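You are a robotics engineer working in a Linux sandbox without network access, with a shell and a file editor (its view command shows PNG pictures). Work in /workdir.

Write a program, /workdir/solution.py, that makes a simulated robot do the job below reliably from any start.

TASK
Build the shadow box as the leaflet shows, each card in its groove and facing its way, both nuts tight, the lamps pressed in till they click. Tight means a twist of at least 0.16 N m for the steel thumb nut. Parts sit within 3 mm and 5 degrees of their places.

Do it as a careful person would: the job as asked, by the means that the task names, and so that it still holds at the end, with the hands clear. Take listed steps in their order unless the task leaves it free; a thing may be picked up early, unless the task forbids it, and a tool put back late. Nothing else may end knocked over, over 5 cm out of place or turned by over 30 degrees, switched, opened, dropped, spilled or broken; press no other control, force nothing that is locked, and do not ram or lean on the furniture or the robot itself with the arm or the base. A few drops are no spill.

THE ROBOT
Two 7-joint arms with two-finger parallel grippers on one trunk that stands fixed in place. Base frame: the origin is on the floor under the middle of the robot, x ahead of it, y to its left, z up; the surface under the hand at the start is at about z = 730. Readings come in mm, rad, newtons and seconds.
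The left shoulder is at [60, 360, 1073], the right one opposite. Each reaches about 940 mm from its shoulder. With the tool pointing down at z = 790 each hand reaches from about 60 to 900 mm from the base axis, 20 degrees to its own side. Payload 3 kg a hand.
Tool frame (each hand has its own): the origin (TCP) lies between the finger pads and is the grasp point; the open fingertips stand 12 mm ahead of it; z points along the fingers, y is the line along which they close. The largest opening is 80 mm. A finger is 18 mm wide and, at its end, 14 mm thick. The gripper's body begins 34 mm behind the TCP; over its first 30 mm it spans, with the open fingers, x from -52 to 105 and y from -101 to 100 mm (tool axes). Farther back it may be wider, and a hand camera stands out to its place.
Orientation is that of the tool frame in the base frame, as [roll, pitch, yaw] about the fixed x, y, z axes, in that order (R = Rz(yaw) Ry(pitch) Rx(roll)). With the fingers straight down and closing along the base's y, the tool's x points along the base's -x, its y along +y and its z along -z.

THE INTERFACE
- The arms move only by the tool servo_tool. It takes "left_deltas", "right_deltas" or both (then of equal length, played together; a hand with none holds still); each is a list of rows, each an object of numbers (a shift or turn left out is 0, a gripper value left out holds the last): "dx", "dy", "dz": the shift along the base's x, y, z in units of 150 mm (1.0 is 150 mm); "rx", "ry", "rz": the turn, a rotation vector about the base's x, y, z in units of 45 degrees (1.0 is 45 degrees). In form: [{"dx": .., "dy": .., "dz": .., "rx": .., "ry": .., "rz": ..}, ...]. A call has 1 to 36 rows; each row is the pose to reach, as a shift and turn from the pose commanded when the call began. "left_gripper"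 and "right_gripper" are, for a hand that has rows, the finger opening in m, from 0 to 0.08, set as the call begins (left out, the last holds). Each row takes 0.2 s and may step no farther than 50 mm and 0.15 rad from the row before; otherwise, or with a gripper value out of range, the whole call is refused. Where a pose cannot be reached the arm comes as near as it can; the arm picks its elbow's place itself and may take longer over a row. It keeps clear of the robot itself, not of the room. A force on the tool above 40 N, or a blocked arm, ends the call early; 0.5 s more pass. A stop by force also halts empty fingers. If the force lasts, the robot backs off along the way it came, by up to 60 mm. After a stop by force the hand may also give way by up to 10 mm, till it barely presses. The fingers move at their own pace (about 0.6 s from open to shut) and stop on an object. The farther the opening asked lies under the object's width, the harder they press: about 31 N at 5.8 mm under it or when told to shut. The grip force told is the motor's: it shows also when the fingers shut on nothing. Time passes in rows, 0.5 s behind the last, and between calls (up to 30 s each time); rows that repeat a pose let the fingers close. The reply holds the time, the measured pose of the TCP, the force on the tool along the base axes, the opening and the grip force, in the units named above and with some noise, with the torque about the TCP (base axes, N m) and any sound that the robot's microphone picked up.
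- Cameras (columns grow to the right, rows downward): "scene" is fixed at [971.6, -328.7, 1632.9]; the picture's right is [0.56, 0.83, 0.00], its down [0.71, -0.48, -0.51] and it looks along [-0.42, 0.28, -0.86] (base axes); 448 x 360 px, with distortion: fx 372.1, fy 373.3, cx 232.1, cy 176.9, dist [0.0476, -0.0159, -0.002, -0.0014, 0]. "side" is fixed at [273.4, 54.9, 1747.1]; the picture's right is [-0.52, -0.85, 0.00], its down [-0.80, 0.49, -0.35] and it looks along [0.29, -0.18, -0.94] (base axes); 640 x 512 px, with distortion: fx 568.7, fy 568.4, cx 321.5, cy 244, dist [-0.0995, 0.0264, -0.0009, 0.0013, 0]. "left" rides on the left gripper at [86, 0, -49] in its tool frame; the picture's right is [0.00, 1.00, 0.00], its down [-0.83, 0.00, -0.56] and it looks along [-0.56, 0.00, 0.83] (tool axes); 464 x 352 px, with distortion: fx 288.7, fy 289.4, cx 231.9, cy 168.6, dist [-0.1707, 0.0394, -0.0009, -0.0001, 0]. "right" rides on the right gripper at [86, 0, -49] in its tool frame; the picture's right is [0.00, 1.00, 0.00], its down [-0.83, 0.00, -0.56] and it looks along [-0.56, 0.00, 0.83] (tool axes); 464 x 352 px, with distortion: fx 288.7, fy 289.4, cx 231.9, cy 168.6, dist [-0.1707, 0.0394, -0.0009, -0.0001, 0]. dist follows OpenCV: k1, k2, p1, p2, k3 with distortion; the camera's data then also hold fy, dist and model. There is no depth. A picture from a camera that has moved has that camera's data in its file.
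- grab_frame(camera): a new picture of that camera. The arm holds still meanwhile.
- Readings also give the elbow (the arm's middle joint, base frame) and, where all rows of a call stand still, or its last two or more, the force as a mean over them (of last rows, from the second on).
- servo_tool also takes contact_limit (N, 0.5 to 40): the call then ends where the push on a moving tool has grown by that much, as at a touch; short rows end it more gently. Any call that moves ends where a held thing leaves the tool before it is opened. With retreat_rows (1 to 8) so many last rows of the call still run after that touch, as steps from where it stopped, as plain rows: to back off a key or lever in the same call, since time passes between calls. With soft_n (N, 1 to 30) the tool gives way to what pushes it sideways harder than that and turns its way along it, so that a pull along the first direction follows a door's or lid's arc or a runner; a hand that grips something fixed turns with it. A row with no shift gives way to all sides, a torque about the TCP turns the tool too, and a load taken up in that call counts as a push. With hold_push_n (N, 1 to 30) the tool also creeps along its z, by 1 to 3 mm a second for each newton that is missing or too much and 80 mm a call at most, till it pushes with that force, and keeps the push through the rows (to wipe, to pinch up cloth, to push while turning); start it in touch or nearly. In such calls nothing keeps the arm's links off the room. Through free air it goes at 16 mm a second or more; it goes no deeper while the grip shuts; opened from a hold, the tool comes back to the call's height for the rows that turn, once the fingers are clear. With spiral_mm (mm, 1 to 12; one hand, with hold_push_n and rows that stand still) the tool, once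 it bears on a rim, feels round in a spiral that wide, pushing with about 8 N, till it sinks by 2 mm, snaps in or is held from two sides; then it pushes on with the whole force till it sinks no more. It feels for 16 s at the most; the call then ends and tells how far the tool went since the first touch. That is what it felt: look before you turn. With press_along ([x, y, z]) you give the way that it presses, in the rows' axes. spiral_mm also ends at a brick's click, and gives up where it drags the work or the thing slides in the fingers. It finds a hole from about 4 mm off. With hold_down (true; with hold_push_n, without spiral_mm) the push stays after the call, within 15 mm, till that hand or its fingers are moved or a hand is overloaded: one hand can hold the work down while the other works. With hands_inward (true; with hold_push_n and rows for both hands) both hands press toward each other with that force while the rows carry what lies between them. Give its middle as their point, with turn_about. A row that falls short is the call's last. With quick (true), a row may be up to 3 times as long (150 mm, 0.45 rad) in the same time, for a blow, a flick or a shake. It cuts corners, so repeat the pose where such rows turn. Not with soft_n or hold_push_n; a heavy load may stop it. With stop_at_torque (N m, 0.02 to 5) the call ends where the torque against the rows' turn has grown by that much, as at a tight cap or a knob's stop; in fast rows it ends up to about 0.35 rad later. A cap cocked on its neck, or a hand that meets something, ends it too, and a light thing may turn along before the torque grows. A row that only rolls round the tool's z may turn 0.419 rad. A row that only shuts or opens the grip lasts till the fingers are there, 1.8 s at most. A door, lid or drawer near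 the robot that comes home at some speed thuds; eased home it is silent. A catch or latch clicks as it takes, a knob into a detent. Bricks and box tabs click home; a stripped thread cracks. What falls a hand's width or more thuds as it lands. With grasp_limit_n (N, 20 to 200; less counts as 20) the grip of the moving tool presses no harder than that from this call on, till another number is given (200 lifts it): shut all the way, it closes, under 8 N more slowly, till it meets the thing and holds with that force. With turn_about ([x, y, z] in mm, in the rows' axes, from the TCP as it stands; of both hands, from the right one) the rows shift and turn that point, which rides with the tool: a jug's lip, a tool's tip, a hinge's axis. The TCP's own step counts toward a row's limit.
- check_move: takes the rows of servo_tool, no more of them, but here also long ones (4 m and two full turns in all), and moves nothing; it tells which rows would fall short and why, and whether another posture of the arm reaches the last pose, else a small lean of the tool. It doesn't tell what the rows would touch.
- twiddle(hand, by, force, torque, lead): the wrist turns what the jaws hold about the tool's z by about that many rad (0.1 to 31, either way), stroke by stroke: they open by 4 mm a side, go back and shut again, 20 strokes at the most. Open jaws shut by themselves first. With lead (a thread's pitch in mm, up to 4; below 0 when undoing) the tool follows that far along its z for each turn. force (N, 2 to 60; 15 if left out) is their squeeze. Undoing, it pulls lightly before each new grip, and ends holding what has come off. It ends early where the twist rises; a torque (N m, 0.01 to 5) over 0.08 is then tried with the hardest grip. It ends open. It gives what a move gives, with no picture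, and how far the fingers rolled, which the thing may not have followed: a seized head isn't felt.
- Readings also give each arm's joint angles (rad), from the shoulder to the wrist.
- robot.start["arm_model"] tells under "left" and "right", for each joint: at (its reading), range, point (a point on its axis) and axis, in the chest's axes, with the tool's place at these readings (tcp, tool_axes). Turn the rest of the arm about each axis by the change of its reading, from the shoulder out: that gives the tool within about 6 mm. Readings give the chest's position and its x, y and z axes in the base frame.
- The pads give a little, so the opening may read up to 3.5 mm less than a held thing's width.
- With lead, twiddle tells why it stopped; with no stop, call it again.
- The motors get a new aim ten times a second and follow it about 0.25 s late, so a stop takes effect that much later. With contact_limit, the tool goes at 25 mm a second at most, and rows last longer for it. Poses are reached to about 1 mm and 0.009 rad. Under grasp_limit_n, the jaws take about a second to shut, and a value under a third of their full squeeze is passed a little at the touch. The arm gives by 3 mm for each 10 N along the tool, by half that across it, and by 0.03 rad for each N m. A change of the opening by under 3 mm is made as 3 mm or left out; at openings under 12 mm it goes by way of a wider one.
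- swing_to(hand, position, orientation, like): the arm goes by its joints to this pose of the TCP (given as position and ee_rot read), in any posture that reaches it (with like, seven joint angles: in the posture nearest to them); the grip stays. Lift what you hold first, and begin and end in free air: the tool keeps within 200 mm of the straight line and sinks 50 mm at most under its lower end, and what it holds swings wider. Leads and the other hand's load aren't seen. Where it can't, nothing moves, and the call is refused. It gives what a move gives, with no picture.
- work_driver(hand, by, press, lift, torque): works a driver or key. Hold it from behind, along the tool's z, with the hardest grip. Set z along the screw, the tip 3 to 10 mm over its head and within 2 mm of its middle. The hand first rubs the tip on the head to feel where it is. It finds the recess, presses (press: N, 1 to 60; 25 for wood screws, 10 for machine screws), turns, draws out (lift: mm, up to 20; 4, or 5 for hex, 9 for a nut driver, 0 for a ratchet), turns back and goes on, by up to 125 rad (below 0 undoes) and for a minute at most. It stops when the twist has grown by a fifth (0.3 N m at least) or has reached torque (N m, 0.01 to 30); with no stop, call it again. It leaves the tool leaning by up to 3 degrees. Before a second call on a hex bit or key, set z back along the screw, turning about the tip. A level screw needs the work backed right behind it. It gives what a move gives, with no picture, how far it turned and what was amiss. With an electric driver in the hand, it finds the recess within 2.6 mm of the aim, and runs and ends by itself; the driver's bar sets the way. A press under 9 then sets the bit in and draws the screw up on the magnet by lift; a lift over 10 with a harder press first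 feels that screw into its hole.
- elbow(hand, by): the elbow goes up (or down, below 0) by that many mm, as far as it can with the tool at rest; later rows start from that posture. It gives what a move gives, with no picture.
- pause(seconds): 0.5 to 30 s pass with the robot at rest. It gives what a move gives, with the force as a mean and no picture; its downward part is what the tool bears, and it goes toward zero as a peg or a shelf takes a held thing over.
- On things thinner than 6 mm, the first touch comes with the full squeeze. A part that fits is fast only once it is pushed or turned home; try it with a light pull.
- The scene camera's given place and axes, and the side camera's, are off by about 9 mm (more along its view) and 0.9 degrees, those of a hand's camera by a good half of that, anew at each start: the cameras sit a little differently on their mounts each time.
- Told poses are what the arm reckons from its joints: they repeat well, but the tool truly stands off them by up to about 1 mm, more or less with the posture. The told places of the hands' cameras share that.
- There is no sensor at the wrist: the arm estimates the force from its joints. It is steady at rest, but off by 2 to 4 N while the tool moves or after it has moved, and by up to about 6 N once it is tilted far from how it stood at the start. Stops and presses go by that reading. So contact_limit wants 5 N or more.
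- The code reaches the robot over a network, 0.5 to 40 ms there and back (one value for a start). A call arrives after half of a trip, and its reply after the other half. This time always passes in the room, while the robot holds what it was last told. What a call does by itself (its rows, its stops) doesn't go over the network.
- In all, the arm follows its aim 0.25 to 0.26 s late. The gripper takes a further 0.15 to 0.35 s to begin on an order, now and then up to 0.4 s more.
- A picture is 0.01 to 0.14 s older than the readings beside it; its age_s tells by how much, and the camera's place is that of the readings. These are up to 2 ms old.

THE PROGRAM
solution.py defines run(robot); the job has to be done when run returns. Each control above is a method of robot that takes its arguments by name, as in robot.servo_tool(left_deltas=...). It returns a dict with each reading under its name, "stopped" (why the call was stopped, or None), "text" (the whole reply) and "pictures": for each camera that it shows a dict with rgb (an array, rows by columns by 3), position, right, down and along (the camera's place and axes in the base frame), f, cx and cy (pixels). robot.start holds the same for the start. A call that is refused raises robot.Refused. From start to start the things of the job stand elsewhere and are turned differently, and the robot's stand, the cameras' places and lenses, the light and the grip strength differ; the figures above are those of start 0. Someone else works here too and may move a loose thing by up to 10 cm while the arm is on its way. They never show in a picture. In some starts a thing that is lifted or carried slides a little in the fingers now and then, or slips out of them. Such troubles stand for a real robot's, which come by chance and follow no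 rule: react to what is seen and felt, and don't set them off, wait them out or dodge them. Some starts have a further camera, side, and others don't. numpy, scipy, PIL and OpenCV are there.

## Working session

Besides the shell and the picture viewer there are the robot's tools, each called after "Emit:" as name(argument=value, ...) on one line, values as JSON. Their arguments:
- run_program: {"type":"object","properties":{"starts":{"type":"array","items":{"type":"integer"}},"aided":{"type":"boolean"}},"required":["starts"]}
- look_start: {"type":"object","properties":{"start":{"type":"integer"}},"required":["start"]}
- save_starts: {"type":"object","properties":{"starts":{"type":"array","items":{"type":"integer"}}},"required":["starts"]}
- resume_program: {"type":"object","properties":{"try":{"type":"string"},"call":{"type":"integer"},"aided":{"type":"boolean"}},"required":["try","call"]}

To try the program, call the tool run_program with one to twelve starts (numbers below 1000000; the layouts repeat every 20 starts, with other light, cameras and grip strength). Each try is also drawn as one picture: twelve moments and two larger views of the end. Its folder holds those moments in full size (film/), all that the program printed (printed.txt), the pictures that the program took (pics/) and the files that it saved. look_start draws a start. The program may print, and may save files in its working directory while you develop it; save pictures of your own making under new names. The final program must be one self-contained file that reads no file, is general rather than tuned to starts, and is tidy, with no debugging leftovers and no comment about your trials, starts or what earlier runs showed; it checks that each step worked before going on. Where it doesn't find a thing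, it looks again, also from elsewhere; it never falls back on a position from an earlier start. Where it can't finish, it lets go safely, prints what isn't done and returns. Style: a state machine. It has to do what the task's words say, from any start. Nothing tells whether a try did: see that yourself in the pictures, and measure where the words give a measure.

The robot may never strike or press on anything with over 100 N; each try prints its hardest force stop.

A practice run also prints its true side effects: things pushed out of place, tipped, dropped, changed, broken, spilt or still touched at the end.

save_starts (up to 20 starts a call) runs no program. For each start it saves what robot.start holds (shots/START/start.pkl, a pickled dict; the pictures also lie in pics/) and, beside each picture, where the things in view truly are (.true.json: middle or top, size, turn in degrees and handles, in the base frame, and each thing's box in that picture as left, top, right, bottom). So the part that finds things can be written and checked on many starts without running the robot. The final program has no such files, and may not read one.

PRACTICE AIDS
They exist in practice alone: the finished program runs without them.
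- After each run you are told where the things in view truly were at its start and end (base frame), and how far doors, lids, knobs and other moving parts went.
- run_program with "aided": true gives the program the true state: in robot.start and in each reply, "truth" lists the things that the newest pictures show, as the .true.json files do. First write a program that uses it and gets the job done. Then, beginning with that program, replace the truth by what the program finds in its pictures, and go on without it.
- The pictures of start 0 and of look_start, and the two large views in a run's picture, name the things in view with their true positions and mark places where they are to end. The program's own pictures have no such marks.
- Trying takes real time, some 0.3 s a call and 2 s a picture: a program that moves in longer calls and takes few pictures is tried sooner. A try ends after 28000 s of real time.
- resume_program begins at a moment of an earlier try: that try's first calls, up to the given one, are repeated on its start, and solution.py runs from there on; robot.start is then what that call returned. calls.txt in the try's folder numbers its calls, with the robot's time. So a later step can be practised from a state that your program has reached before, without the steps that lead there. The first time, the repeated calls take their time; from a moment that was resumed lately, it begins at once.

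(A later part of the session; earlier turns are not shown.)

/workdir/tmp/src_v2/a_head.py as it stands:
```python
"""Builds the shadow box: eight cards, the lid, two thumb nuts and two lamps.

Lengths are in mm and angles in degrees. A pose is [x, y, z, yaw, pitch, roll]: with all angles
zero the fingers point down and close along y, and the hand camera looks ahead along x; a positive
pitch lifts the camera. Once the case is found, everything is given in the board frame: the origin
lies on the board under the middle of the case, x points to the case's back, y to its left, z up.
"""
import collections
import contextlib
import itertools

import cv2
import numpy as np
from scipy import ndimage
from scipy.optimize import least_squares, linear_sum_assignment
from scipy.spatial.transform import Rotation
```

```bash
cd /workdir; ls runs | tail -8; for d in runs/021_start*; do echo $d; cat $d/skew.txt; done
```

```text
020_start207
020_start208
020_start209
020_start210
020_start211
021_start132
021_start135
021_start139
runs/021_start132
w22 skew0 p24 a1 o34 held 20.7 off 3 0
w9.5 skew15 p45 a24 o33 held 8.3 off 11 0
w40 skew108 p24 a10 o54 held 40.7 off 1 -16
w22 skew42 p0 a0 o40 held 27.5 off 1 -38
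w40 skew-108 p-12 a10 o54 held 40.7 off 2 18
w22 skew42 p24 a1 o40 held 28.3 off 2 -41
w9.5 skew15 p45 a24 o33 held 7.9 off 8 0
w22 skew-138 p-24 a7 o42 held 28.1 off 5 -38
w40 skew72 p35 a11 o54 held 40.7 off 3 19
w22 skew-42 p0 a6 o42 held 27.2 off 5 32
w40 skew-108 p35 a9 o54 held 40.5 off 2 12
w40 skew-108 p35 a9 o54 held 40.9 off 3 16
w22 skew138 p0 a0 o40 held 27.7 off 4 42
w22 skew42 p-24 a-1 o40 held 27.5 off 1 -32
w40 skew-72 p12 a10 o54 held 40.7 off 4 -18
runs/021_start135
w22 skew150 p0 a0 o42 held 26.8 off 2 28
w40 skew72 p0 a10 o54 held 40.5 off 2 12
w22 skew138 p12 a-0 o40 held 28.0 off 2 38
w40 skew-72 p24 a10 o54 held 40.8 off 3 -15
w22 skew42 p12 a0 o44 held 28.0 off 1 -39
w40 skew-72 p-12 a10 o54 held 40.8 off 2 -16
w22 skew-138 p-12 a6 o42 T the fingers stand 0.0 mm apart on a thing of 22 mm
w40 skew-108 p0 a10 o54 held 40.8 off 3 16
w22 skew42 p0 a0 o40 held 27.8 off 2 -39
w22 skew42 p-12 a-0 o40 held 27.8 off 7 -36
w22 skew-138 p0 a0 o40 held 27.8 off 2 -40
w22 skew42 p-12 a6 o42 held 20.8 off 6 0
w40 skew108 p24 a10 o54 held 40.5 off 4 -14
runs/021_start139
w22 skew-180 p0 a0 o34 held 20.8 off 0 0
w40 skew108 p50 a9 o54 held 40.9 off 1 -19
w22 skew-138 p24 a5 o42 held 27.7 off 7 -32
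w40 skew108 p-32 a10 o54 held 40.9 off 3 -14
w22 skew42 p24 a1 o40 held 28.4 off 3 -42
w40 skew72 p-24 a10 o54 held 40.9 off 6 14
w22 skew42 p12 a6 o42 held 27.7 off 5 -31
w40 skew108 p0 a10 o54 held 40.6 off 1 -14
w22 skew-42 p24 a1 o44 held 28.4 off 2 39
w40 skew-108 p-12 a10 o54 held 40.9 off 4 15
w22 skew-42 p24 a7 o42 held 28.1 off 4 35
w40 skew72 p0 a10 o54 held 40.9 off 2 14
w22 skew42 p12 a0 o40 held 28.1 off 2 -42
w40 skew-108 p0 a10 o54 held 40.9 off 4 15
w22 skew-138 p-32 a1 o44 held 28.4 off 4 -40
w40 skew108 p35 a9 o54 held 40.9 off 1 -14
```

```bash
cd /workdir; wc -l src/*; cat src/a_head.py src/b_motion.py
```

```text
   20 src/a_head.py
  268 src/b_motion.py
   86 src/c_view.py
  130 src/d1_case.py
  186 src/d2_parts.py
   66 src/d3_cards.py
   88 src/e_space.py
  188 src/f_grasp.py
  530 src/g_job.py
 1562 total
"""Builds the shadow box: eight cards, the lid, two thumb nuts and two lamps.

The hand cameras find the case, tell the cards in the rack apart by their colours and search the
board for the loose parts. The class Job at the end is the state machine that does the steps.

Lengths are in mm and angles in degrees. A pose is [x, y, z, yaw, pitch, roll]: with all angles
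zero the fingers point down and close along y, and the hand camera looks ahead along x; a positive
pitch lifts the camera. Once the case is found, everything is given in the board frame: the origin
lies on the board under the middle of the case, x points to the case's back, y to its left, z up.
"""
import collections
import contextlib
import itertools

import cv2
import numpy as np
from scipy import ndimage
from scipy.optimize import least_squares, linear_sum_assignment
from scipy.spatial.transform import Rotation


# ---------------------------------------------------------------- geometry

DOWN = np.diag([-1.0, 1.0, -1.0])
CAMERA_AT = np.array([86.0, 0.0, -49.0])
CAMERA_AXIS = np.array([-0.562, 0.0, 0.827])


class Trouble(Exception):
    """A step did not go as it should; the text says what happened."""


@contextlib.contextmanager
def only_reported(robot):
    """Trouble inside this block is printed and has no further consequence."""
    try:
        yield
    except (Trouble, robot.Refused) as trouble:
        print(f'letting go: {trouble}')


def vec(*values):
    return np.array(values, float)


def spin(rotation_vector):
    return cv2.Rodrigues(np.asarray(rotation_vector, float))[0]


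def about_z(degrees):
    return spin([0, 0, np.radians(degrees)])


def wrap(degrees, period=360.0):
    return (degrees + period / 2) % period - period / 2


def heading(degrees):
    return about_z(degrees)[:, 0]


def make_pose(point, yaw=0.0, pitch=0.0, roll=0.0):
    return vec(*point, yaw, pitch, roll)


def at_height(pose, z):
    return vec(*pose[:2], z, *pose[3:])


def shifted(pose, shift):
    return vec(*(pose[:3] + shift), *pose[3:])


def raised(pose, up):
    return at_height(pose, pose[2] + up)


def attitude(pose):
    return Rotation.from_euler('ZYX', pose[3:], degrees=True).as_matrix() @ DOWN


def viewpoint(target, distance, yaw, pitch):
    """The pose from which the hand camera has the target in the middle of its picture."""
    axes = attitude(vec(0, 0, 0, yaw, pitch, 0))
    return make_pose(target - axes @ (CAMERA_AT + distance * CAMERA_AXIS), yaw, pitch)


class Frame:
    """A frame that is shifted, and turned about the vertical."""

    def __init__(self, x=0.0, y=0.0, z=0.0, yaw=0.0):
        self.origin, self.yaw, self.axes = vec(x, y, z), yaw, about_z(yaw)

    def outward(self, points):
        return np.asarray(points, float) @ self.axes.T + self.origin

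    def inward(self, points):
        return (np.asarray(points, float) - self.origin) @ self.axes

    def pose_outward(self, pose):
        return make_pose(self.outward(pose[:3]), pose[3] + self.yaw, *pose[4:])

    def pose_inward(self, pose):
        return make_pose(self.inward(pose[:3]), pose[3] - self.yaw, *pose[4:])

    def moved(self, x, y, z, yaw):
        return Frame(*self.outward([x, y, z]), self.yaw + yaw)


# ---------------------------------------------------------------- arms

class Linkage:
    """The joints of one arm, in the base frame; tells how well a pose can be reached."""

    def __init__(self, start, side):
        model = start['arm_model'][side]
        chest, axes = np.array(start['chest position']), np.array(start['chest axes'])
        self.at, self.limits = np.array(model['at']), np.array(model['range'])
        self.points = np.array(model['point']) @ axes + chest
        self.axes = np.array(model['axis']) @ axes
        self.tcp = np.array(model['tcp']) @ axes + chest
        self.tool = (np.array(model['tool_axes']) @ axes).T
        self.shoulder = self.points[0]
        self.sense = np.sign(self.axes[0, 2])

    def forward(self, joints):
        turn, shift, points, axes = np.eye(3), np.zeros(3), [], []
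        for point, axis, angle in zip(self.points, self.axes, joints - self.at):
            points.append(turn @ point + shift)
            axes.append(turn @ axis)
            step = spin(axes[-1] * angle)
            turn, shift = step @ turn, step @ (shift - points[-1]) + points[-1]
        return turn @ self.tcp + shift, turn @ self.tool, np.array(points), np.array(axes)

    def solve(self, pose):
        """Joint angles for a pose with the elbow straight above the arm's line, or None."""
        away = pose[:2] - self.shoulder[:2]
        bearing = np.arctan2(away[1], away[0])
        joints = vec(self.sense * bearing, 0.2, 0, 2.0, 0, 1.0, self.sense * (bearing - np.radians(pose[3])))
        free, wanted = [0, 1, 3, 4, 5, 6], attitude(pose)
        for _ in range(25):
            tcp, tool, points, axes = self.forward(joints)
            error = np.r_[(pose[:3] - tcp) / 300, cv2.Rodrigues(wanted @ tool.T)[0].ravel()]
            if np.abs(error).max() < 2e-3:
                return joints
            jacobian = np.c_[np.cross(axes, tcp - points) / 300, axes][free].T
            step = np.linalg.solve(jacobian.T @ jacobian + 1e-3 * np.eye(6), jacobian.T @ error)
            joints[free] += step / max(1, np.abs(step).max() / 0.4)
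        return None

    def margin(self, joints):
        """Radians to the nearest joint limit or to the stretched elbow."""
        if joints is None:
            return -1.0
        to_limits = np.minimum(joints - self.limits[:, 0], self.limits[:, 1] - joints)
        return min(to_limits.min(), joints[3] - 0.6)


class Arm:
    """One arm with its gripper and camera. Poses go in and out in self.frame."""

    def __init__(self, robot, side):
        self.robot, self.side = robot, side
        self.linkage = Linkage(robot.start, side)
        self.rest = vec(450, 520 if side == 'left' else -520, 1100, 0, 0, 0)
        self.frame = Frame()
        self.mount_error = np.zeros(6)
        self.reply, self.sounds = robot.start, ''
        self.aim = self._measured()

    def read(self, name):
        return np.array(self.reply[f'{self.side}_{name}'], float)

    def _measured(self):
        axes = Rotation.from_euler('xyz', self.read('ee_rot')).as_matrix() @ DOWN
        yaw, pitch, roll = Rotation.from_matrix(axes).as_euler('ZYX', degrees=True)
        away = self.read('position')[:2] - self.linkage.shoulder[:2]
        by_joints = np.degrees(np.arctan2(away[1], away[0]) - self.linkage.sense * self.read('joint angles')[6])
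        return make_pose(self.read('position'), by_joints + wrap(yaw - by_joints), pitch, roll)

    @property
    def pose(self):
        return self.frame.pose_inward(self._measured())

    @property
    def goal(self):
        return self.frame.pose_inward(self.aim)

    @property
    def width(self):
        return float(self.read('width'))

    def middle_yaw(self, pose):
        """The yaw at which the wrist stands in the middle of its range."""
        away = self.frame.outward(pose[:3])[:2] - self.linkage.shoulder[:2]
        bearing = np.arctan2(away[1], away[0]) - self.linkage.sense * self.linkage.limits[6].mean()
        return np.degrees(bearing) - self.frame.yaw

    def unwound(self, pose):
        middle = self.middle_yaw(pose)
        return make_pose(pose[:3], middle + wrap(pose[3] - middle), *pose[4:])

    def joints(self, pose):
        return self.linkage.solve(self.frame.pose_outward(pose))

    def ease(self, *poses):
        return min(self.linkage.margin(self.joints(pose)) for pose in poses)

    def _rows(self, poses):
        back = attitude(self.aim).T
        keys = 'dx', 'dy', 'dz', 'rx', 'ry', 'rz'
        return [dict(zip(keys, np.r_[(pose[:3] - self.aim[:3]) / 150,
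                                     Rotation.from_matrix(attitude(pose) @ back).as_rotvec() / (np.pi / 4)].tolist()))
                for pose in poses]

    def _servo(self, poses, grip=None, **options):
        """One call of the servo; returns why it ended early, or None."""
        options[f'{self.side}_deltas'] = self._rows(poses)
        if grip is not None:
            options[f'{self.side}_gripper'] = float(grip) / 1000
        self.reply = self.robot.servo_tool(**options)
        self.sounds += str(self.reply.get('heard') or '')
        stopped, reached = self.reply['stopped'], self._measured()
        miss = max(np.linalg.norm((reached - poses[-1])[:3]), 2 * np.abs(reached - poses[-1])[3:].max())
        if not stopped and miss > 5 and 'out of reach' in self.reply['text']:
            stopped = 'out of reach'
        self.aim = reached if stopped or miss > 1.5 else poses[-1]
        return stopped

    def try_move(self, *waypoints, step=45.0, grip=None, **options):
        """Goes through the waypoints in straight lines; returns why it stopped, or None."""
        poses, last = [], self.aim
        for pose in map(self.frame.pose_outward, waypoints):
            change = pose - last
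            if poses and np.abs(change).max() < 0.01:
                continue
            count = int(np.ceil(max(np.linalg.norm(change[:3]) / step, np.linalg.norm(change[3:]) / 7.5, 1)))
            poses += [last + change * k / count for k in range(1, count + 1)] + [pose]
            last = pose
        poses.pop()
        while poses:
            count = sum(1 for _ in itertools.takewhile(lambda p: np.abs(p - self.aim)[3:].sum() < 165, poses[:36]))
            stopped = self._servo(poses[:count], grip, **options)
            if stopped:
                return stopped
            poses = poses[count:]
        return None

    def move(self, *waypoints, **options):
        stopped = self.try_move(*waypoints, **options)
        if stopped:
            raise Trouble(f'the {self.side} arm stopped: {stopped}')

    def raise_elbow(self):
        """Brings the elbow back above the arm's line where it has swung aside."""
        joints = self.linkage.solve(self.aim)
        if joints is not None:
            sag = self.linkage.forward(joints)[2][3, 2] - self.read('elbow')[2]
            if sag > 12:
                self.reply = self.robot.elbow(hand=self.side, by=float(sag))

        """Opens or shuts the fingers on the spot; returns the opening reached."""
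        self._servo([self.aim] * 4, opening)
        return self.width

    def touch(self, pose, force=7.0, step=3.0):
        """Goes slowly toward a pose; returns whether it met something on the way."""
        stopped = self.try_move(pose, step=step, contact_limit=force)
        if stopped and 'force' not in stopped:
            raise Trouble(f'the {self.side} arm stopped: {stopped}')
        return bool(stopped)

    def press(self, force, rows=6, **options):
        """Pushes on the spot with a set force."""
        stopped = self._servo([self.aim] * rows, hold_push_n=force, **options)
        self.aim = self._measured()
        return stopped

    def twiddle(self, **options):
        """Turns what stands between the fingers; returns why it ended early, or None."""
        self.reply = self.robot.twiddle(hand=self.side, **options)
        self.aim = self._measured()
        return self.reply['stopped']

    def picture(self):
        picture = self.robot.grab_frame(camera=self.side)['pictures'][self.side]
        return View(picture, self.width, self.frame, self.mount_error)
```

```bash
cd /workdir; cat src/e_space.py src/f_grasp.py
```

```text
# ---------------------------------------------------------------- room for the hand

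def box_edges(x, y, z, spacing=7.0):
    ticks = [np.linspace(a, b, int(abs(b - a) / spacing) + 2) for a, b in (x, y, z)]
    points = np.stack(np.meshgrid(*ticks, indexing='ij'), -1).reshape(-1, 3)
    return points[((points == vec(x[0], y[0], z[0])) | (points == vec(x[1], y[1], z[1]))).sum(1) >= 2]


def finger_points(opening):
    half = opening / 2
    return np.vstack([box_edges(x, (side * (half + y[0]), side * (half + y[1])), z, 5) for side in (1, -1)
                      for x, y, z in (((-9, 9), (0, 14), (-8, 12)), ((-10, 10), (10, 26), (-34, -22)))])


def body_points():
    """The gripper's body, its camera and the wrist, in tool axes."""
    outline = np.array([(28, -91), (71, -65), (94, -49), (106, -67), (83, -82)], float)
    camera = [(x, y, z) for a, b in zip(outline, outline[1:]) for x, z in np.linspace(a, b, 5) for y in (-13, 0, 13)]
    wrist = [(44 * np.cos(a), 44 * np.sin(a), z) for a in np.linspace(0, 2 * np.pi, 16, endpoint=False)
             for z in np.linspace(-107, -250, 7)]
    blocks = [box_edges((-20, 20), (-103, 103), (-107, -34), 10), box_edges((-7, 7), (-103, 103), (-34, -34), 10),
              box_edges((-52, -28), (-16, 16), (-80, -44)), box_edges((-30, 30), (-90, 90), (-150, -110), 20)]
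    return np.vstack([*blocks, camera, wrist])


BODY = body_points()


def solid(x, y, half_x, half_y, top, yaw=0.0, radius=0.0):
    """An upright block on the board, with its outline grown by a radius."""
    return Frame(x, y, top, yaw), vec(half_x, half_y), radius


FIXTURES = [
    solid(0, 0, 74, 85, LID_TOP), solid(-5, 0, 9, 31, HANDLE_TOP),                     # the case with its lid
    solid(0, 0, 83, 26, 8), solid(0, 0, 26, 94, 8),                                    # the cleats round it
    solid(0, 76.5, 0, 0, 131, radius=13), solid(0, -76.5, 0, 0, 131, radius=13),       # the studs with their nuts
    solid(-17, 152.5, 159, 8, 30), solid(-17, 277.5, 159, 8, 30),                      # the rails of the rack
    solid(-106, -220, 0, 0, 22, radius=12), solid(-106, -280, 0, 0, 22, radius=12),    # two wooden cups
    solid(0, -640, 300, 305, 25), solid(166, -640, 25, 300, 50)]                       # the work beside the board
CARDS_IN_RACK = solid(-17, 215, 128, 69, 100)


def distance_to(points, solids):
    """How far each point stands off the solids and the leaflet."""
    x, y, z = np.moveaxis(points, -1, 0)
    gap = np.maximum.reduce([(169 + 0.577 * z - x) * 0.866, np.abs(y) - 210, z - 265])
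    for frame, half, radius in solids:
        local = frame.inward(points)
        out = np.abs(local[..., :2]) - half
        beside = np.linalg.norm(np.maximum(out, 0), axis=-1) + np.minimum(out.max(-1), 0) - radius
        gap = np.minimum(gap, np.maximum(beside, local[..., 2]))
    return gap


def hand_room(pose, opening, solids):
    """The least gap round the hand at a pose; the way straight up from it is at least as free."""
    axes = attitude(pose)
    body, fingers = BODY @ axes.T + pose[:3], finger_points(opening) @ axes.T + pose[:3]
    return min(distance_to(np.r_[body, fingers], solids).min(), body[:, 2].min() + 4)


def reachable(arm, pose, solids, least=0.1):
    """Whether the joints reach a pose with ease, with the forearm clear of everything."""
    joints = arm.joints(pose)
    if arm.linkage.margin(joints) < least:
        return False
    _, _, points, axes = arm.linkage.forward(joints)
    forearm = arm.frame.inward(np.r_[np.linspace(points[3], points[5], 5), points[5] + np.outer((-85, 85), axes[5])])
    return min(distance_to(forearm, solids).min(), forearm[:, 2].min()) > 68


def route(arm, pose, solids, level):
    """Waypoints to a pose: straight up to a level, across, straight down. None if there is no way."""
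    start = arm.goal
    outward = (start[:2] + pose[:2]) / 2 - arm.frame.inward(arm.linkage.shoulder)[:2]
    comfort = outward * (520 / np.linalg.norm(outward) - 1)
    for rise, detour in itertools.product((0, 50, 100), (None, 0, 0.5, 1)):
        way = [at_height(end, max(end[2], level + rise)) for end in (start, pose)]
        if detour is not None:
            middle = (way[0] + way[1]) / 2
            way.insert(1, make_pose(middle[:3] + detour * vec(*comfort, 0), middle[3]))
        between = [p for a, b in zip(way, way[1:]) for p in np.linspace(a, b, 7)[1:-1]] + way[1:]
        if all(hand_room(p, 80, solids) > 10 and reachable(arm, p, solids, 0.05) for p in between):
            return way + [pose]
    return None


# ---------------------------------------------------------------- planning grasps

# The heights at which the hand travels, and how far over a thing's underside it grips.
LEVEL, CARD_LEVEL = 185.0, 236.0
LOW_GRIP, CARD_GRIP = 14.0, 92.0
LAMP_TILT = 45.0
SORTING_PLACE = vec(60, -215, 0)


class Grasp:
    """A way to take a thing: the arm, its pose, the thing's width, the opening beforehand and the level to carry at."""

    def __init__(self, arm, pose, width, opening, level=LEVEL):
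        self.arm, self.pose, self.width, self.opening, self.level = arm, arm.unwound(pose), width, opening, level

    def at(self, pose):
        return Grasp(self.arm, pose, self.width, self.opening, self.level)

    def room(self, solids):
        return hand_room(self.pose, self.opening, solids)

    def straddles(self, part):
        """Whether the open fingers come down beside a part without touching it."""
        fingers = finger_points(self.opening) @ attitude(self.pose).T + self.pose[:3]
        return distance_to(fingers, part.solids()).min() > 1.5

    def in_reach(self, solids):
        return all(reachable(self.arm, pose, solids) for pose in (self.pose, at_height(self.pose, self.level)))

    def fits(self, solids, room=3.0):
        return self.room(solids) >= room and self.in_reach(solids)


def low_pose(at, yaw, pitch):
    """The pose with the pads round a point and the fingertips just over the board."""
    tilt = np.radians(abs(pitch))
    pose = make_pose(vec(*at[:2], 2 + 12 * np.cos(tilt) + 9 * np.sin(tilt)), yaw, pitch)
    return shifted(pose, -3 * attitude(pose)[:, 2] * vec(1, 1, 0))


def working_grasps(arm, part):
    """Grasps from which a part goes straight into the box.

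    A nut is taken upright. A lamp is taken leaning over its head, so that its stem points down
    once the hand leans as far the other way.
    """
    if part.kind == 'lamp':
        return [Grasp(arm, low_pose(part.at, part.yaw + 180, LAMP_TILT), 22, 34)]
    return [Grasp(arm, low_pose(part.at, yaw, 0), 25, 37) for yaw in range(0, 360, 10)]


def other_grasps(arm, part):
    """Grasps that are only good for moving a part into the open, each with what speaks against it.

    A lamp may be taken end to end, by its head or by its stem.
    """
    if part.kind == 'nut':
        ways = [(0, turn, 25, 37, 0) for turn in range(0, 360, 10)]
    else:
        ways = [(10, side + skew, 40, 50 + abs(skew) / 4, 6 + abs(skew) / 4)
                for side in (90, -90) for skew in (0, 18, -18)]
        ways += [(along, end + skew, width, opening + abs(skew) / 4, cost + abs(skew) / 6)
                 for along, width, opening, cost in ((0, 22, 34, 0), (0, 22, 29, 2.5), (6, 22, 31, 3), (22, 9.5, 19, 4),
                                                     (22, 9.5, 29, 4.5), (27, 9.5, 19, 6))
                 for end in (0, 180) for skew in (0, 15, -15, 30, -30, 42, -42)]
    choices = [(Grasp(arm, low_pose(part.at + along * heading(part.yaw), part.yaw + turn, pitch), width, opening),
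                cost + abs(pitch) / 12)
               for along, turn, width, opening, cost in ways for pitch in (0, 12, -12, 24, -24, -32, 35, 45, 50)]
    return [(grasp, cost) for grasp, cost in choices if grasp.straddles(part)]


def best_grasp(choices, solids):
    rooms = [grasp.room(solids) for grasp, _ in choices]
    for k in np.argsort([cost - min(room, 10) for room, (_, cost) in zip(rooms, choices)], kind='stable'):
        if rooms[k] >= 2 and choices[k][0].in_reach(solids):
            return choices[k][0]
    return None


def plan_grasp(arms, part, solids, failed=()):
    """The best grasp on a part, or None, and whether the part can go straight into the box from it.

    A grasp that is like two of the failed poses is left out.
    """
    def best(choices):
        return best_grasp([(grasp, cost) for grasp, cost in choices
                           if sum(np.abs(grasp.pose - pose).max() < 14 for pose in failed) < 2], solids)

    for arm in arms:
        grasp = best((way, abs(way.pose[3] - arm.middle_yaw(way.pose)) / 90) for way in working_grasps(arm, part))
        if grasp and grasp.room(solids) >= 5:
            return grasp, True
        grasp = best(other_grasps(arm, part))
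        if grasp:
            return grasp, False
    return None, False


def easy_to_take(arms, part, solids):
    grasp, _ = plan_grasp(arms, part, solids)
    return grasp is not None and grasp.room(solids) >= 4


def plan_set_down(grasp, part, worker, solids):
    """A free place for a held part, if may be one where the worker can take it for the box.

    Returns the release and the part as it will lie.
    """
    in_hand = 90 * np.round((part.yaw - grasp.pose[3]) / 90)
    offset = (part.at - grasp.pose[:3]) @ about_z(grasp.pose[3])
    places = plane(np.arange(-160, 121, 20), np.arange(-295, 66, 20), 0).reshape(-1, 3)
    places = sorted(places[distance_to(places, solids) > 40], key=lambda place: np.linalg.norm(place - SORTING_PLACE))
    second_best = []
    for place, turn in itertools.product(places, (0, -30, 30, -60, 60, 180, 150, -150, -90, 90, 120, -120)):
        moved = Part(part.kind, place, 105 + turn)
        yaw = moved.yaw - in_hand
        release = grasp.at(make_pose(place - about_z(yaw) @ offset, yaw, grasp.pose[4]))
        if release.fits(solids, 8):
            if any(second.fits(solids, 8) for second in working_grasps(worker, moved)):
                return release, moved
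            second_best.append((release, moved))
    return second_best[0] if second_best else (None, None)


def card_grasp(arm, card):
    """The grasp on a card's top bar. The hand keeps this yaw, so the card goes in facing as it stood in the rack."""
    return Grasp(arm, vec(card.x, card.y, CARD_GRIP, 90 if arm.side == 'right' else -90, 0, 0), 2, 20, CARD_LEVEL)


def lid_grasp(arm, lid, side):
    return Grasp(arm, lid.pose_outward(vec(-5, 0, LOW_GRIP, side, 0, 0)), 16, 36)


def outline(frame, half_x, half_y):
    return frame.outward(box_edges((-half_x, half_x), (-half_y, half_y), (0, 0)))


def plan_lid_move(grasp, lid, solids):
    """A release that leaves the lid clear of the way out of the gap, and the lid as it will lie."""
    for x, yaw in itertools.product((60, 80, 40, 20, 0), (90, -90)):
        place = Frame(x, -250, 6, yaw)
        release = lid_grasp(grasp.arm, place, grasp.pose[3] - lid.yaw)
        if distance_to(outline(place, 73, 84) - vec(0, 0, 5), solids).min() > 4 and release.fits(solids):
            return release, place
    return None, None


def plan_stroke(arm, part, solids):
    """The poses of a stroke with a card that pushes a part out of the gap between the case and the leaflet.

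    The card is wider than the gap, so it stands slantwise, and the part drifts toward its trailing end.
    That end runs along the case and close round its corner. Where there is no room to start like that,
    the part is first pushed a little way with the opposite slant.
    """
    for slant, track in ((-53, [(127, 200), (127, -85), (118, -105), (118, -142), (85, -146), (61, -164)]),
                         (53, [(127, 200), (127, -40)])):
        back, track = heading(slant + 90)[:2], np.array(track, float)
        behind = 5 + max((block.outward(box_corners((-x, x), (-y, y), [0]))[:, :2] @ back).max() + radius
                         for block, (x, y), radius in part.solids())
        start = [np.interp(-behind, -track @ back, values) for values in track.T]
        stroke = [arm.unwound(vec(*point, CARD_GRIP + 7.5, slant % 180, 0, 0))
                  for point in (start, *track[track @ back < behind])]
        edge = outline(Frame(*start, 8.5, slant), 68, 1)
        if len(stroke) > 1 and distance_to(edge, solids).min() > 0 and all(reachable(arm, p, solids) for p in stroke):
            return stroke
    return None


def plan_lamp_entry(grasp, part, socket, solids):
    """The pose at which a held lamp stands upright with its stem 12 mm deep in a socket."""
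    head = (part.at + vec(0, 0, 11) - grasp.pose[:3]) @ attitude(grasp.pose)
    choices = []
    for yaw in range(0, 360, 5):
        pose = make_pose(socket + vec(0, 0, 18), yaw, -LAMP_TILT)
        choices.append((grasp.at(shifted(pose, -attitude(pose) @ head)), abs(wrap(yaw - 115)) / 30))
    return best_grasp(choices, solids)


def plan_view(arm, target, distance, yaw, pitch, solids):
    """A pose in reach that looks at a point, as near to the wanted way of looking as may be."""
    changes = itertools.product((0, 20, -20, 45, -45, 90, -90, 135, -135, 180), (0, -8, 8, -16, 16, -24), (0, 50, 100))
    for turn, lift, farther in sorted(changes, key=lambda c: abs(c[0]) / 20 + abs(c[1]) / 6 + c[2] / 30):
        pose = arm.unwound(viewpoint(target, distance + farther, yaw + turn, pitch + lift))
        if hand_room(pose, 80, solids) > 22 and Grasp(arm, pose, 0, 80, max(pose[2], LEVEL)).in_reach(solids):
            return pose
    return None
```

```bash
cd /workdir; sed -n 1,280p src/g_job.py
```

```text
# ---------------------------------------------------------------- the job

STUDS = {'right nut': (0, -76.5), 'left nut': (0, 76.5)}
SOCKETS = {'left lamp': (55.5, 35), 'right lamp': (55.5, -35)}
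NUT_TORQUE, LAMP_PUSH = 0.3, 30.0

# Ways of looking: the point looked at, the distance, the yaw (for the right hand) and the pitch.
CASE_VIEWS = [((0, 0, 90), 235, yaw, pitch) for yaw, pitch in
              ((-60, 20), (-25, -8), (10, 25), (45, -5), (80, 22), (115, 0), (150, 20), (185, -5))]
CASE_VIEWS += [((122, 0, 10), 320, 90, 34), ((40, -130, 10), 320, 90, 34), ((-130, -30, 10), 320, 0, 34)]
RACK_VIEWS = [((-80, 215, 90), 230, 0, 10), ((60, 215, 90), 230, 0, 10), ((-17, 215, 100), 270, -90, 30)]
BOARD_VIEWS = [((122, 0, 10), 320, 90, 34), ((70, -200, 10), 320, 90, 34), ((-110, -210, 10), 320, 0, 34),
               ((-130, 0, 10), 320, 0, 34), ((-20, 130, 10), 320, 0, 34)]

# Where to go on after trouble in a state; a state that is not listed is tried again.
AFTER_TROUBLE = {'move_lid': 'survey', 'rake': 'survey',
                 'take_card': 'check_card', 'insert_card': 'check_card',
                 'take_lid': 'survey', 'place_lid': 'check_lid', 'take_part': 'survey', 'move_part': 'survey',
                 'start_nut': 'check_stud', 'tighten_nut': 'check_stud', 'insert_lamp': 'press_lamp'}


class Job:
    """The state machine. A state is a method that does one step, checks it and returns the next state."""

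    def __init__(self, robot):
        self.robot = robot
        self.arms = self.right, self.left = Arm(robot, 'right'), Arm(robot, 'left')
        self.to_do = [*GROOVES, 'lid', *STUDS, *SOCKETS]
        self.cards, self.parts, self.lid, self.case = {}, [], None, Frame()
        self.at_work, self.held, self.part = None, None, None
        self.tries, self.failed_grasps = collections.Counter(), []

    def run(self, state):
        while state:
            try:
                state = state()
            except (Trouble, self.robot.Refused) as trouble:
                print(f'{state.__name__}: {trouble}')
                state = self.recover(state)
        print('Not done: ' + ', '.join(self.to_do) if self.to_do else 'The shadow box is built.')

    def count(self, name):
        """Counts a try at something for the item in hand; returns how many came before it."""
        key = name, len(self.to_do)
        self.tries[key] += 1
        return self.tries[key] - 1

    def recover(self, state):
        """Puts back what is held, lifts the hand clear and chooses where to go on."""
        if self.held and self.holding():
            with only_reported(self.robot):
                self.set_down(self.held)
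        with only_reported(self.robot):
            self.lift_clear()
        if state == self.finish:
            return None
        if self.count('trouble') >= 9:
            return self.finish
        return getattr(self, AFTER_TROUBLE.get(state.__name__, state.__name__))

    def choose(self):
        if not self.to_do:
            return self.finish
        if self.to_do[0] in GROOVES:
            return self.take_card
        return self.take_lid if self.to_do[0] == 'lid' else self.take_part

    def done(self):
        print(f'The {self.to_do.pop(0)} is in place.')

    def finish(self):
        self.lift_clear()
        self.park()
        return None

    # ------------------------------------------------------------ common moves

    def large_solids(self, without=None):
        """Everything that stands on the board but the loose nuts and lamps."""
        solids = FIXTURES + [solid(*at, 0, 0, LAMP_TOP + 1, radius=12) for name, at in SOCKETS.items()
                             if name not in self.to_do]
        if 'pane' in self.to_do:
            solids.append(CARDS_IN_RACK)
        if self.lid not in (None, without):
            solids += lid_solids(self.lid)
        return solids

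    def solids(self, without=None):
        return self.large_solids(without) + part_solids(part for part in self.parts if part is not without)

    def go(self, arm, pose, grip=None):
        """Takes a hand over everything to a pose, with the other one out of the way."""
        if self.at_work is not arm:
            self.park()
        self.at_work = arm
        way = route(arm, pose, self.solids(), self.held.level if self.held else LEVEL)
        if way is None:
            raise Trouble(f'there is no free way for the {arm.side} hand')
        arm.move(*way, grip=grip)
        arm.raise_elbow()

    def park(self):
        arm = self.at_work
        if arm:
            self.go(arm, arm.frame.pose_inward(arm.rest))
        self.at_work = None

    def look(self, arm, target, distance, yaw, pitch):
        """A list with the view of a point; it is empty if no pose in reach shows that point."""
        pose = plan_view(arm, vec(*target), distance, yaw, pitch, self.solids())
        if pose is None:
            return []
        self.go(arm, pose, grip=80)
        return [arm.picture()]

    def look_round(self, arm, ways, turn=0):
        mirror = -1 if arm is self.left else 1
        views = [view for target, distance, yaw, pitch in ways
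                 for view in self.look(arm, target, distance, mirror * yaw + turn, pitch)]
        if not views:
            raise Trouble(f'the {arm.side} hand reaches no place to look from')
        return views

    def holding(self):
        return max(0.6, self.held.width - 4.5) < self.held.arm.width < self.held.opening - 3

    def check_hold(self):
        if not self.holding():
            raise Trouble(f'the fingers stand {self.held.arm.width:.1f} mm apart on a thing of {self.held.width} mm')

    def take(self, grasp):
        arm = grasp.arm
        self.go(arm, raised(grasp.pose, 30), grip=grasp.opening)
        if arm.touch(grasp.pose, 8, 5):
            raise Trouble('the fingers met something on their way down')
        self.held = grasp
        arm.set_grip(0)
        self.check_hold()
        arm.move(raised(grasp.pose, 30), step=10)
        arm.move(at_height(grasp.pose, grasp.level))
        self.check_hold()

    def lower(self, pose, sideways, slack, step):
        """Lowers what is held to a pose. Where it meets something too early, it tries again a little to each side."""
        arm = self.held.arm
        for steps in (0, 1, -1, 2, -2, 3, -3):
            goal = shifted(pose, steps * sideways)
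            if steps:
                arm.move(raised(arm.goal, 4), at_height(goal, arm.goal[2] + 4))
            arm.touch(goal, 7, step)
            self.check_hold()
            if arm.pose[2] < pose[2] + slack:
                return
        raise Trouble('what is held does not go down to its place')

    def set_down(self, release):
        self.go(release.arm, raised(release.pose, 42))
        self.lower(release.pose, 1.2 * attitude(release.pose)[:, 1], 12, 5)
        self.lift_clear()

    def lift_clear(self, opening=None):
        """Lets go of what is held and goes straight up."""
        arm = self.at_work
        if self.held:
            arm.set_grip(opening or self.held.opening)
        self.held = None
        if arm and arm.goal[2] < LEVEL:
            arm.move(at_height(arm.goal, LEVEL))

    def over_case(self, at, z):
        """The right hand's easiest upright pose over a point of the case."""
        pose = make_pose(self.case.outward([*at, z]))
        return make_pose(pose[:3], self.right.middle_yaw(pose))

    def feel_top(self, at, expected):
        """The height of what stands at a point of the case, felt with shut fingers; None if there is nothing."""
        arm, pose = self.right, self.over_case(at, expected + 12)
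        self.go(arm, raised(pose, 22), grip=0)
        return arm.pose[2] - 12 if arm.touch(raised(pose, -5), 7, 2) else None

    # ------------------------------------------------------------ finding things

    def find_case(self):
        for arm in self.arms:
            arm.move(at_height(arm.goal, arm.rest[2]), arm.rest)
        views = []
        for pose in ((400, -60, 1130, 0, 0, 0), (450, -60, 1150, 0, 22, 0), (450, 200, 1150, 0, 12, 0),
                     (450, -200, 1150, 0, 12, 0)):
            self.left.move(vec(*pose))
            views.append(self.left.picture())
            frame, score = find_board(views)
            if len(views) > 1 and score > 0.6:
                self.left.frame = self.right.frame = frame
                self.at_work = self.left
                return self.measure_left
        raise Trouble('the case is not in sight')

    def calibrate(self, arm):
        """Finds the case exactly, and with it how the hand's camera sits on its mount."""
        views = self.look_round(arm, CASE_VIEWS, 12 * self.count(arm.side))
        rough, _ = find_board([view.place(Frame(), arm.mount_error) for view in views])
        frame, mount_error, share = calibrate(views, rough, arm.mount_error)
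        if share < 0.7 or np.linalg.norm(frame.origin - arm.frame.origin) > 30:
            raise Trouble('the edges of the case are not clear')
        arm.frame, arm.mount_error = frame, mount_error

    def measure_left(self):
        self.calibrate(self.left)
        self.right.frame = self.left.frame
        return self.read_rack

    def read_rack(self):
        self.cards = match_cards(self.look_round(self.left, RACK_VIEWS, -20 * self.count('rack')))
        if not self.cards:
            raise Trouble('the cards in the rack cannot be told apart')
        return self.measure_right

    def measure_right(self):
        self.calibrate(self.right)
        return self.survey

    def measure_case(self):
        """Finds where the case has got to between its cleats."""
        arm = self.right
        views = self.look_round(arm, CASE_VIEWS[2:7], 12 * self.count('case'))
        spread = vec(2, 2, 0.3, 1, 0, 0, 0, 0, 0, 0)
        frame, _, share = fit_edges(views, case_edges(), arm.frame, arm.mount_error, spread, (6, 3, 2, 2))
        if share < 0.6:
            raise Trouble('the edges of the case are not clear')
        self.case = Frame(*arm.frame.inward(frame.origin)[:2], 0, frame.yaw - arm.frame.yaw)
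        return self.choose

    def survey(self):
        """Looks over the board for the lid and for the nuts and lamps that are still loose."""
        wanted = collections.Counter(name.split()[1] for name in self.to_do if name in STUDS or name in SOCKETS)
        self.parts, self.lid = [], None
        views = []
        for turn in (0, 70, -70):
            views += self.look_round(self.right, BOARD_VIEWS, turn)
            if 'lid' in self.to_do:
                self.lid = self.lid or find_lid(views, self.large_solids())
            found = find_parts(views, self.large_solids())
            self.parts = [part for kind in wanted for part in [p for p in found if p.kind == kind][:wanted[kind]]]
            if len(self.parts) == sum(wanted.values()) and (self.lid or 'lid' not in self.to_do):
                break
        return self.clear_gap if 'pane' in self.to_do else self.choose

    def look_closely(self, part):
        views = self.look(self.right, part.at + vec(0, 0, 11), 190, self.right.goal[3], 34)
        found = find_parts(views, self.large_solids()) if views else []
        near = [seen for seen in found if seen.kind == part.kind and np.linalg.norm(seen.at - part.at) < 20]
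        if not near:
            raise Trouble(f'the {part.kind} is not where it was')
        part.at, part.yaw = near[0].at, near[0].yaw

    # ------------------------------------------------------------ parts behind the case

    def clear_gap(self):
        """Sees to parts that lie where no hand fits, while there is a card to push them out with."""
        for part in sorted(self.parts, key=lambda part: part.at[1]):
            if part.at[0] > 20 and not easy_to_take(self.arms, part, FIXTURES) and self.count('rake') < 6:
                self.part = part
                way_out = plane(np.arange(0, 161, 10), np.arange(-165, -99, 10), 0)
                in_the_way = self.lid and distance_to(way_out, lid_solids(self.lid)).min() < 0
                return self.move_lid if in_the_way else self.rake
        return self.choose

    def move_lid(self):
        """Lays the lid aside, clear of the gap's mouth."""
        grasp = self.aim_at_lid()
        release, lid = plan_lid_move(grasp, self.lid, self.solids(self.lid))
        if release:
            self.take(grasp)
            self.set_down(release)
            self.lid = lid
        return self.rake

    def rake(self):
```

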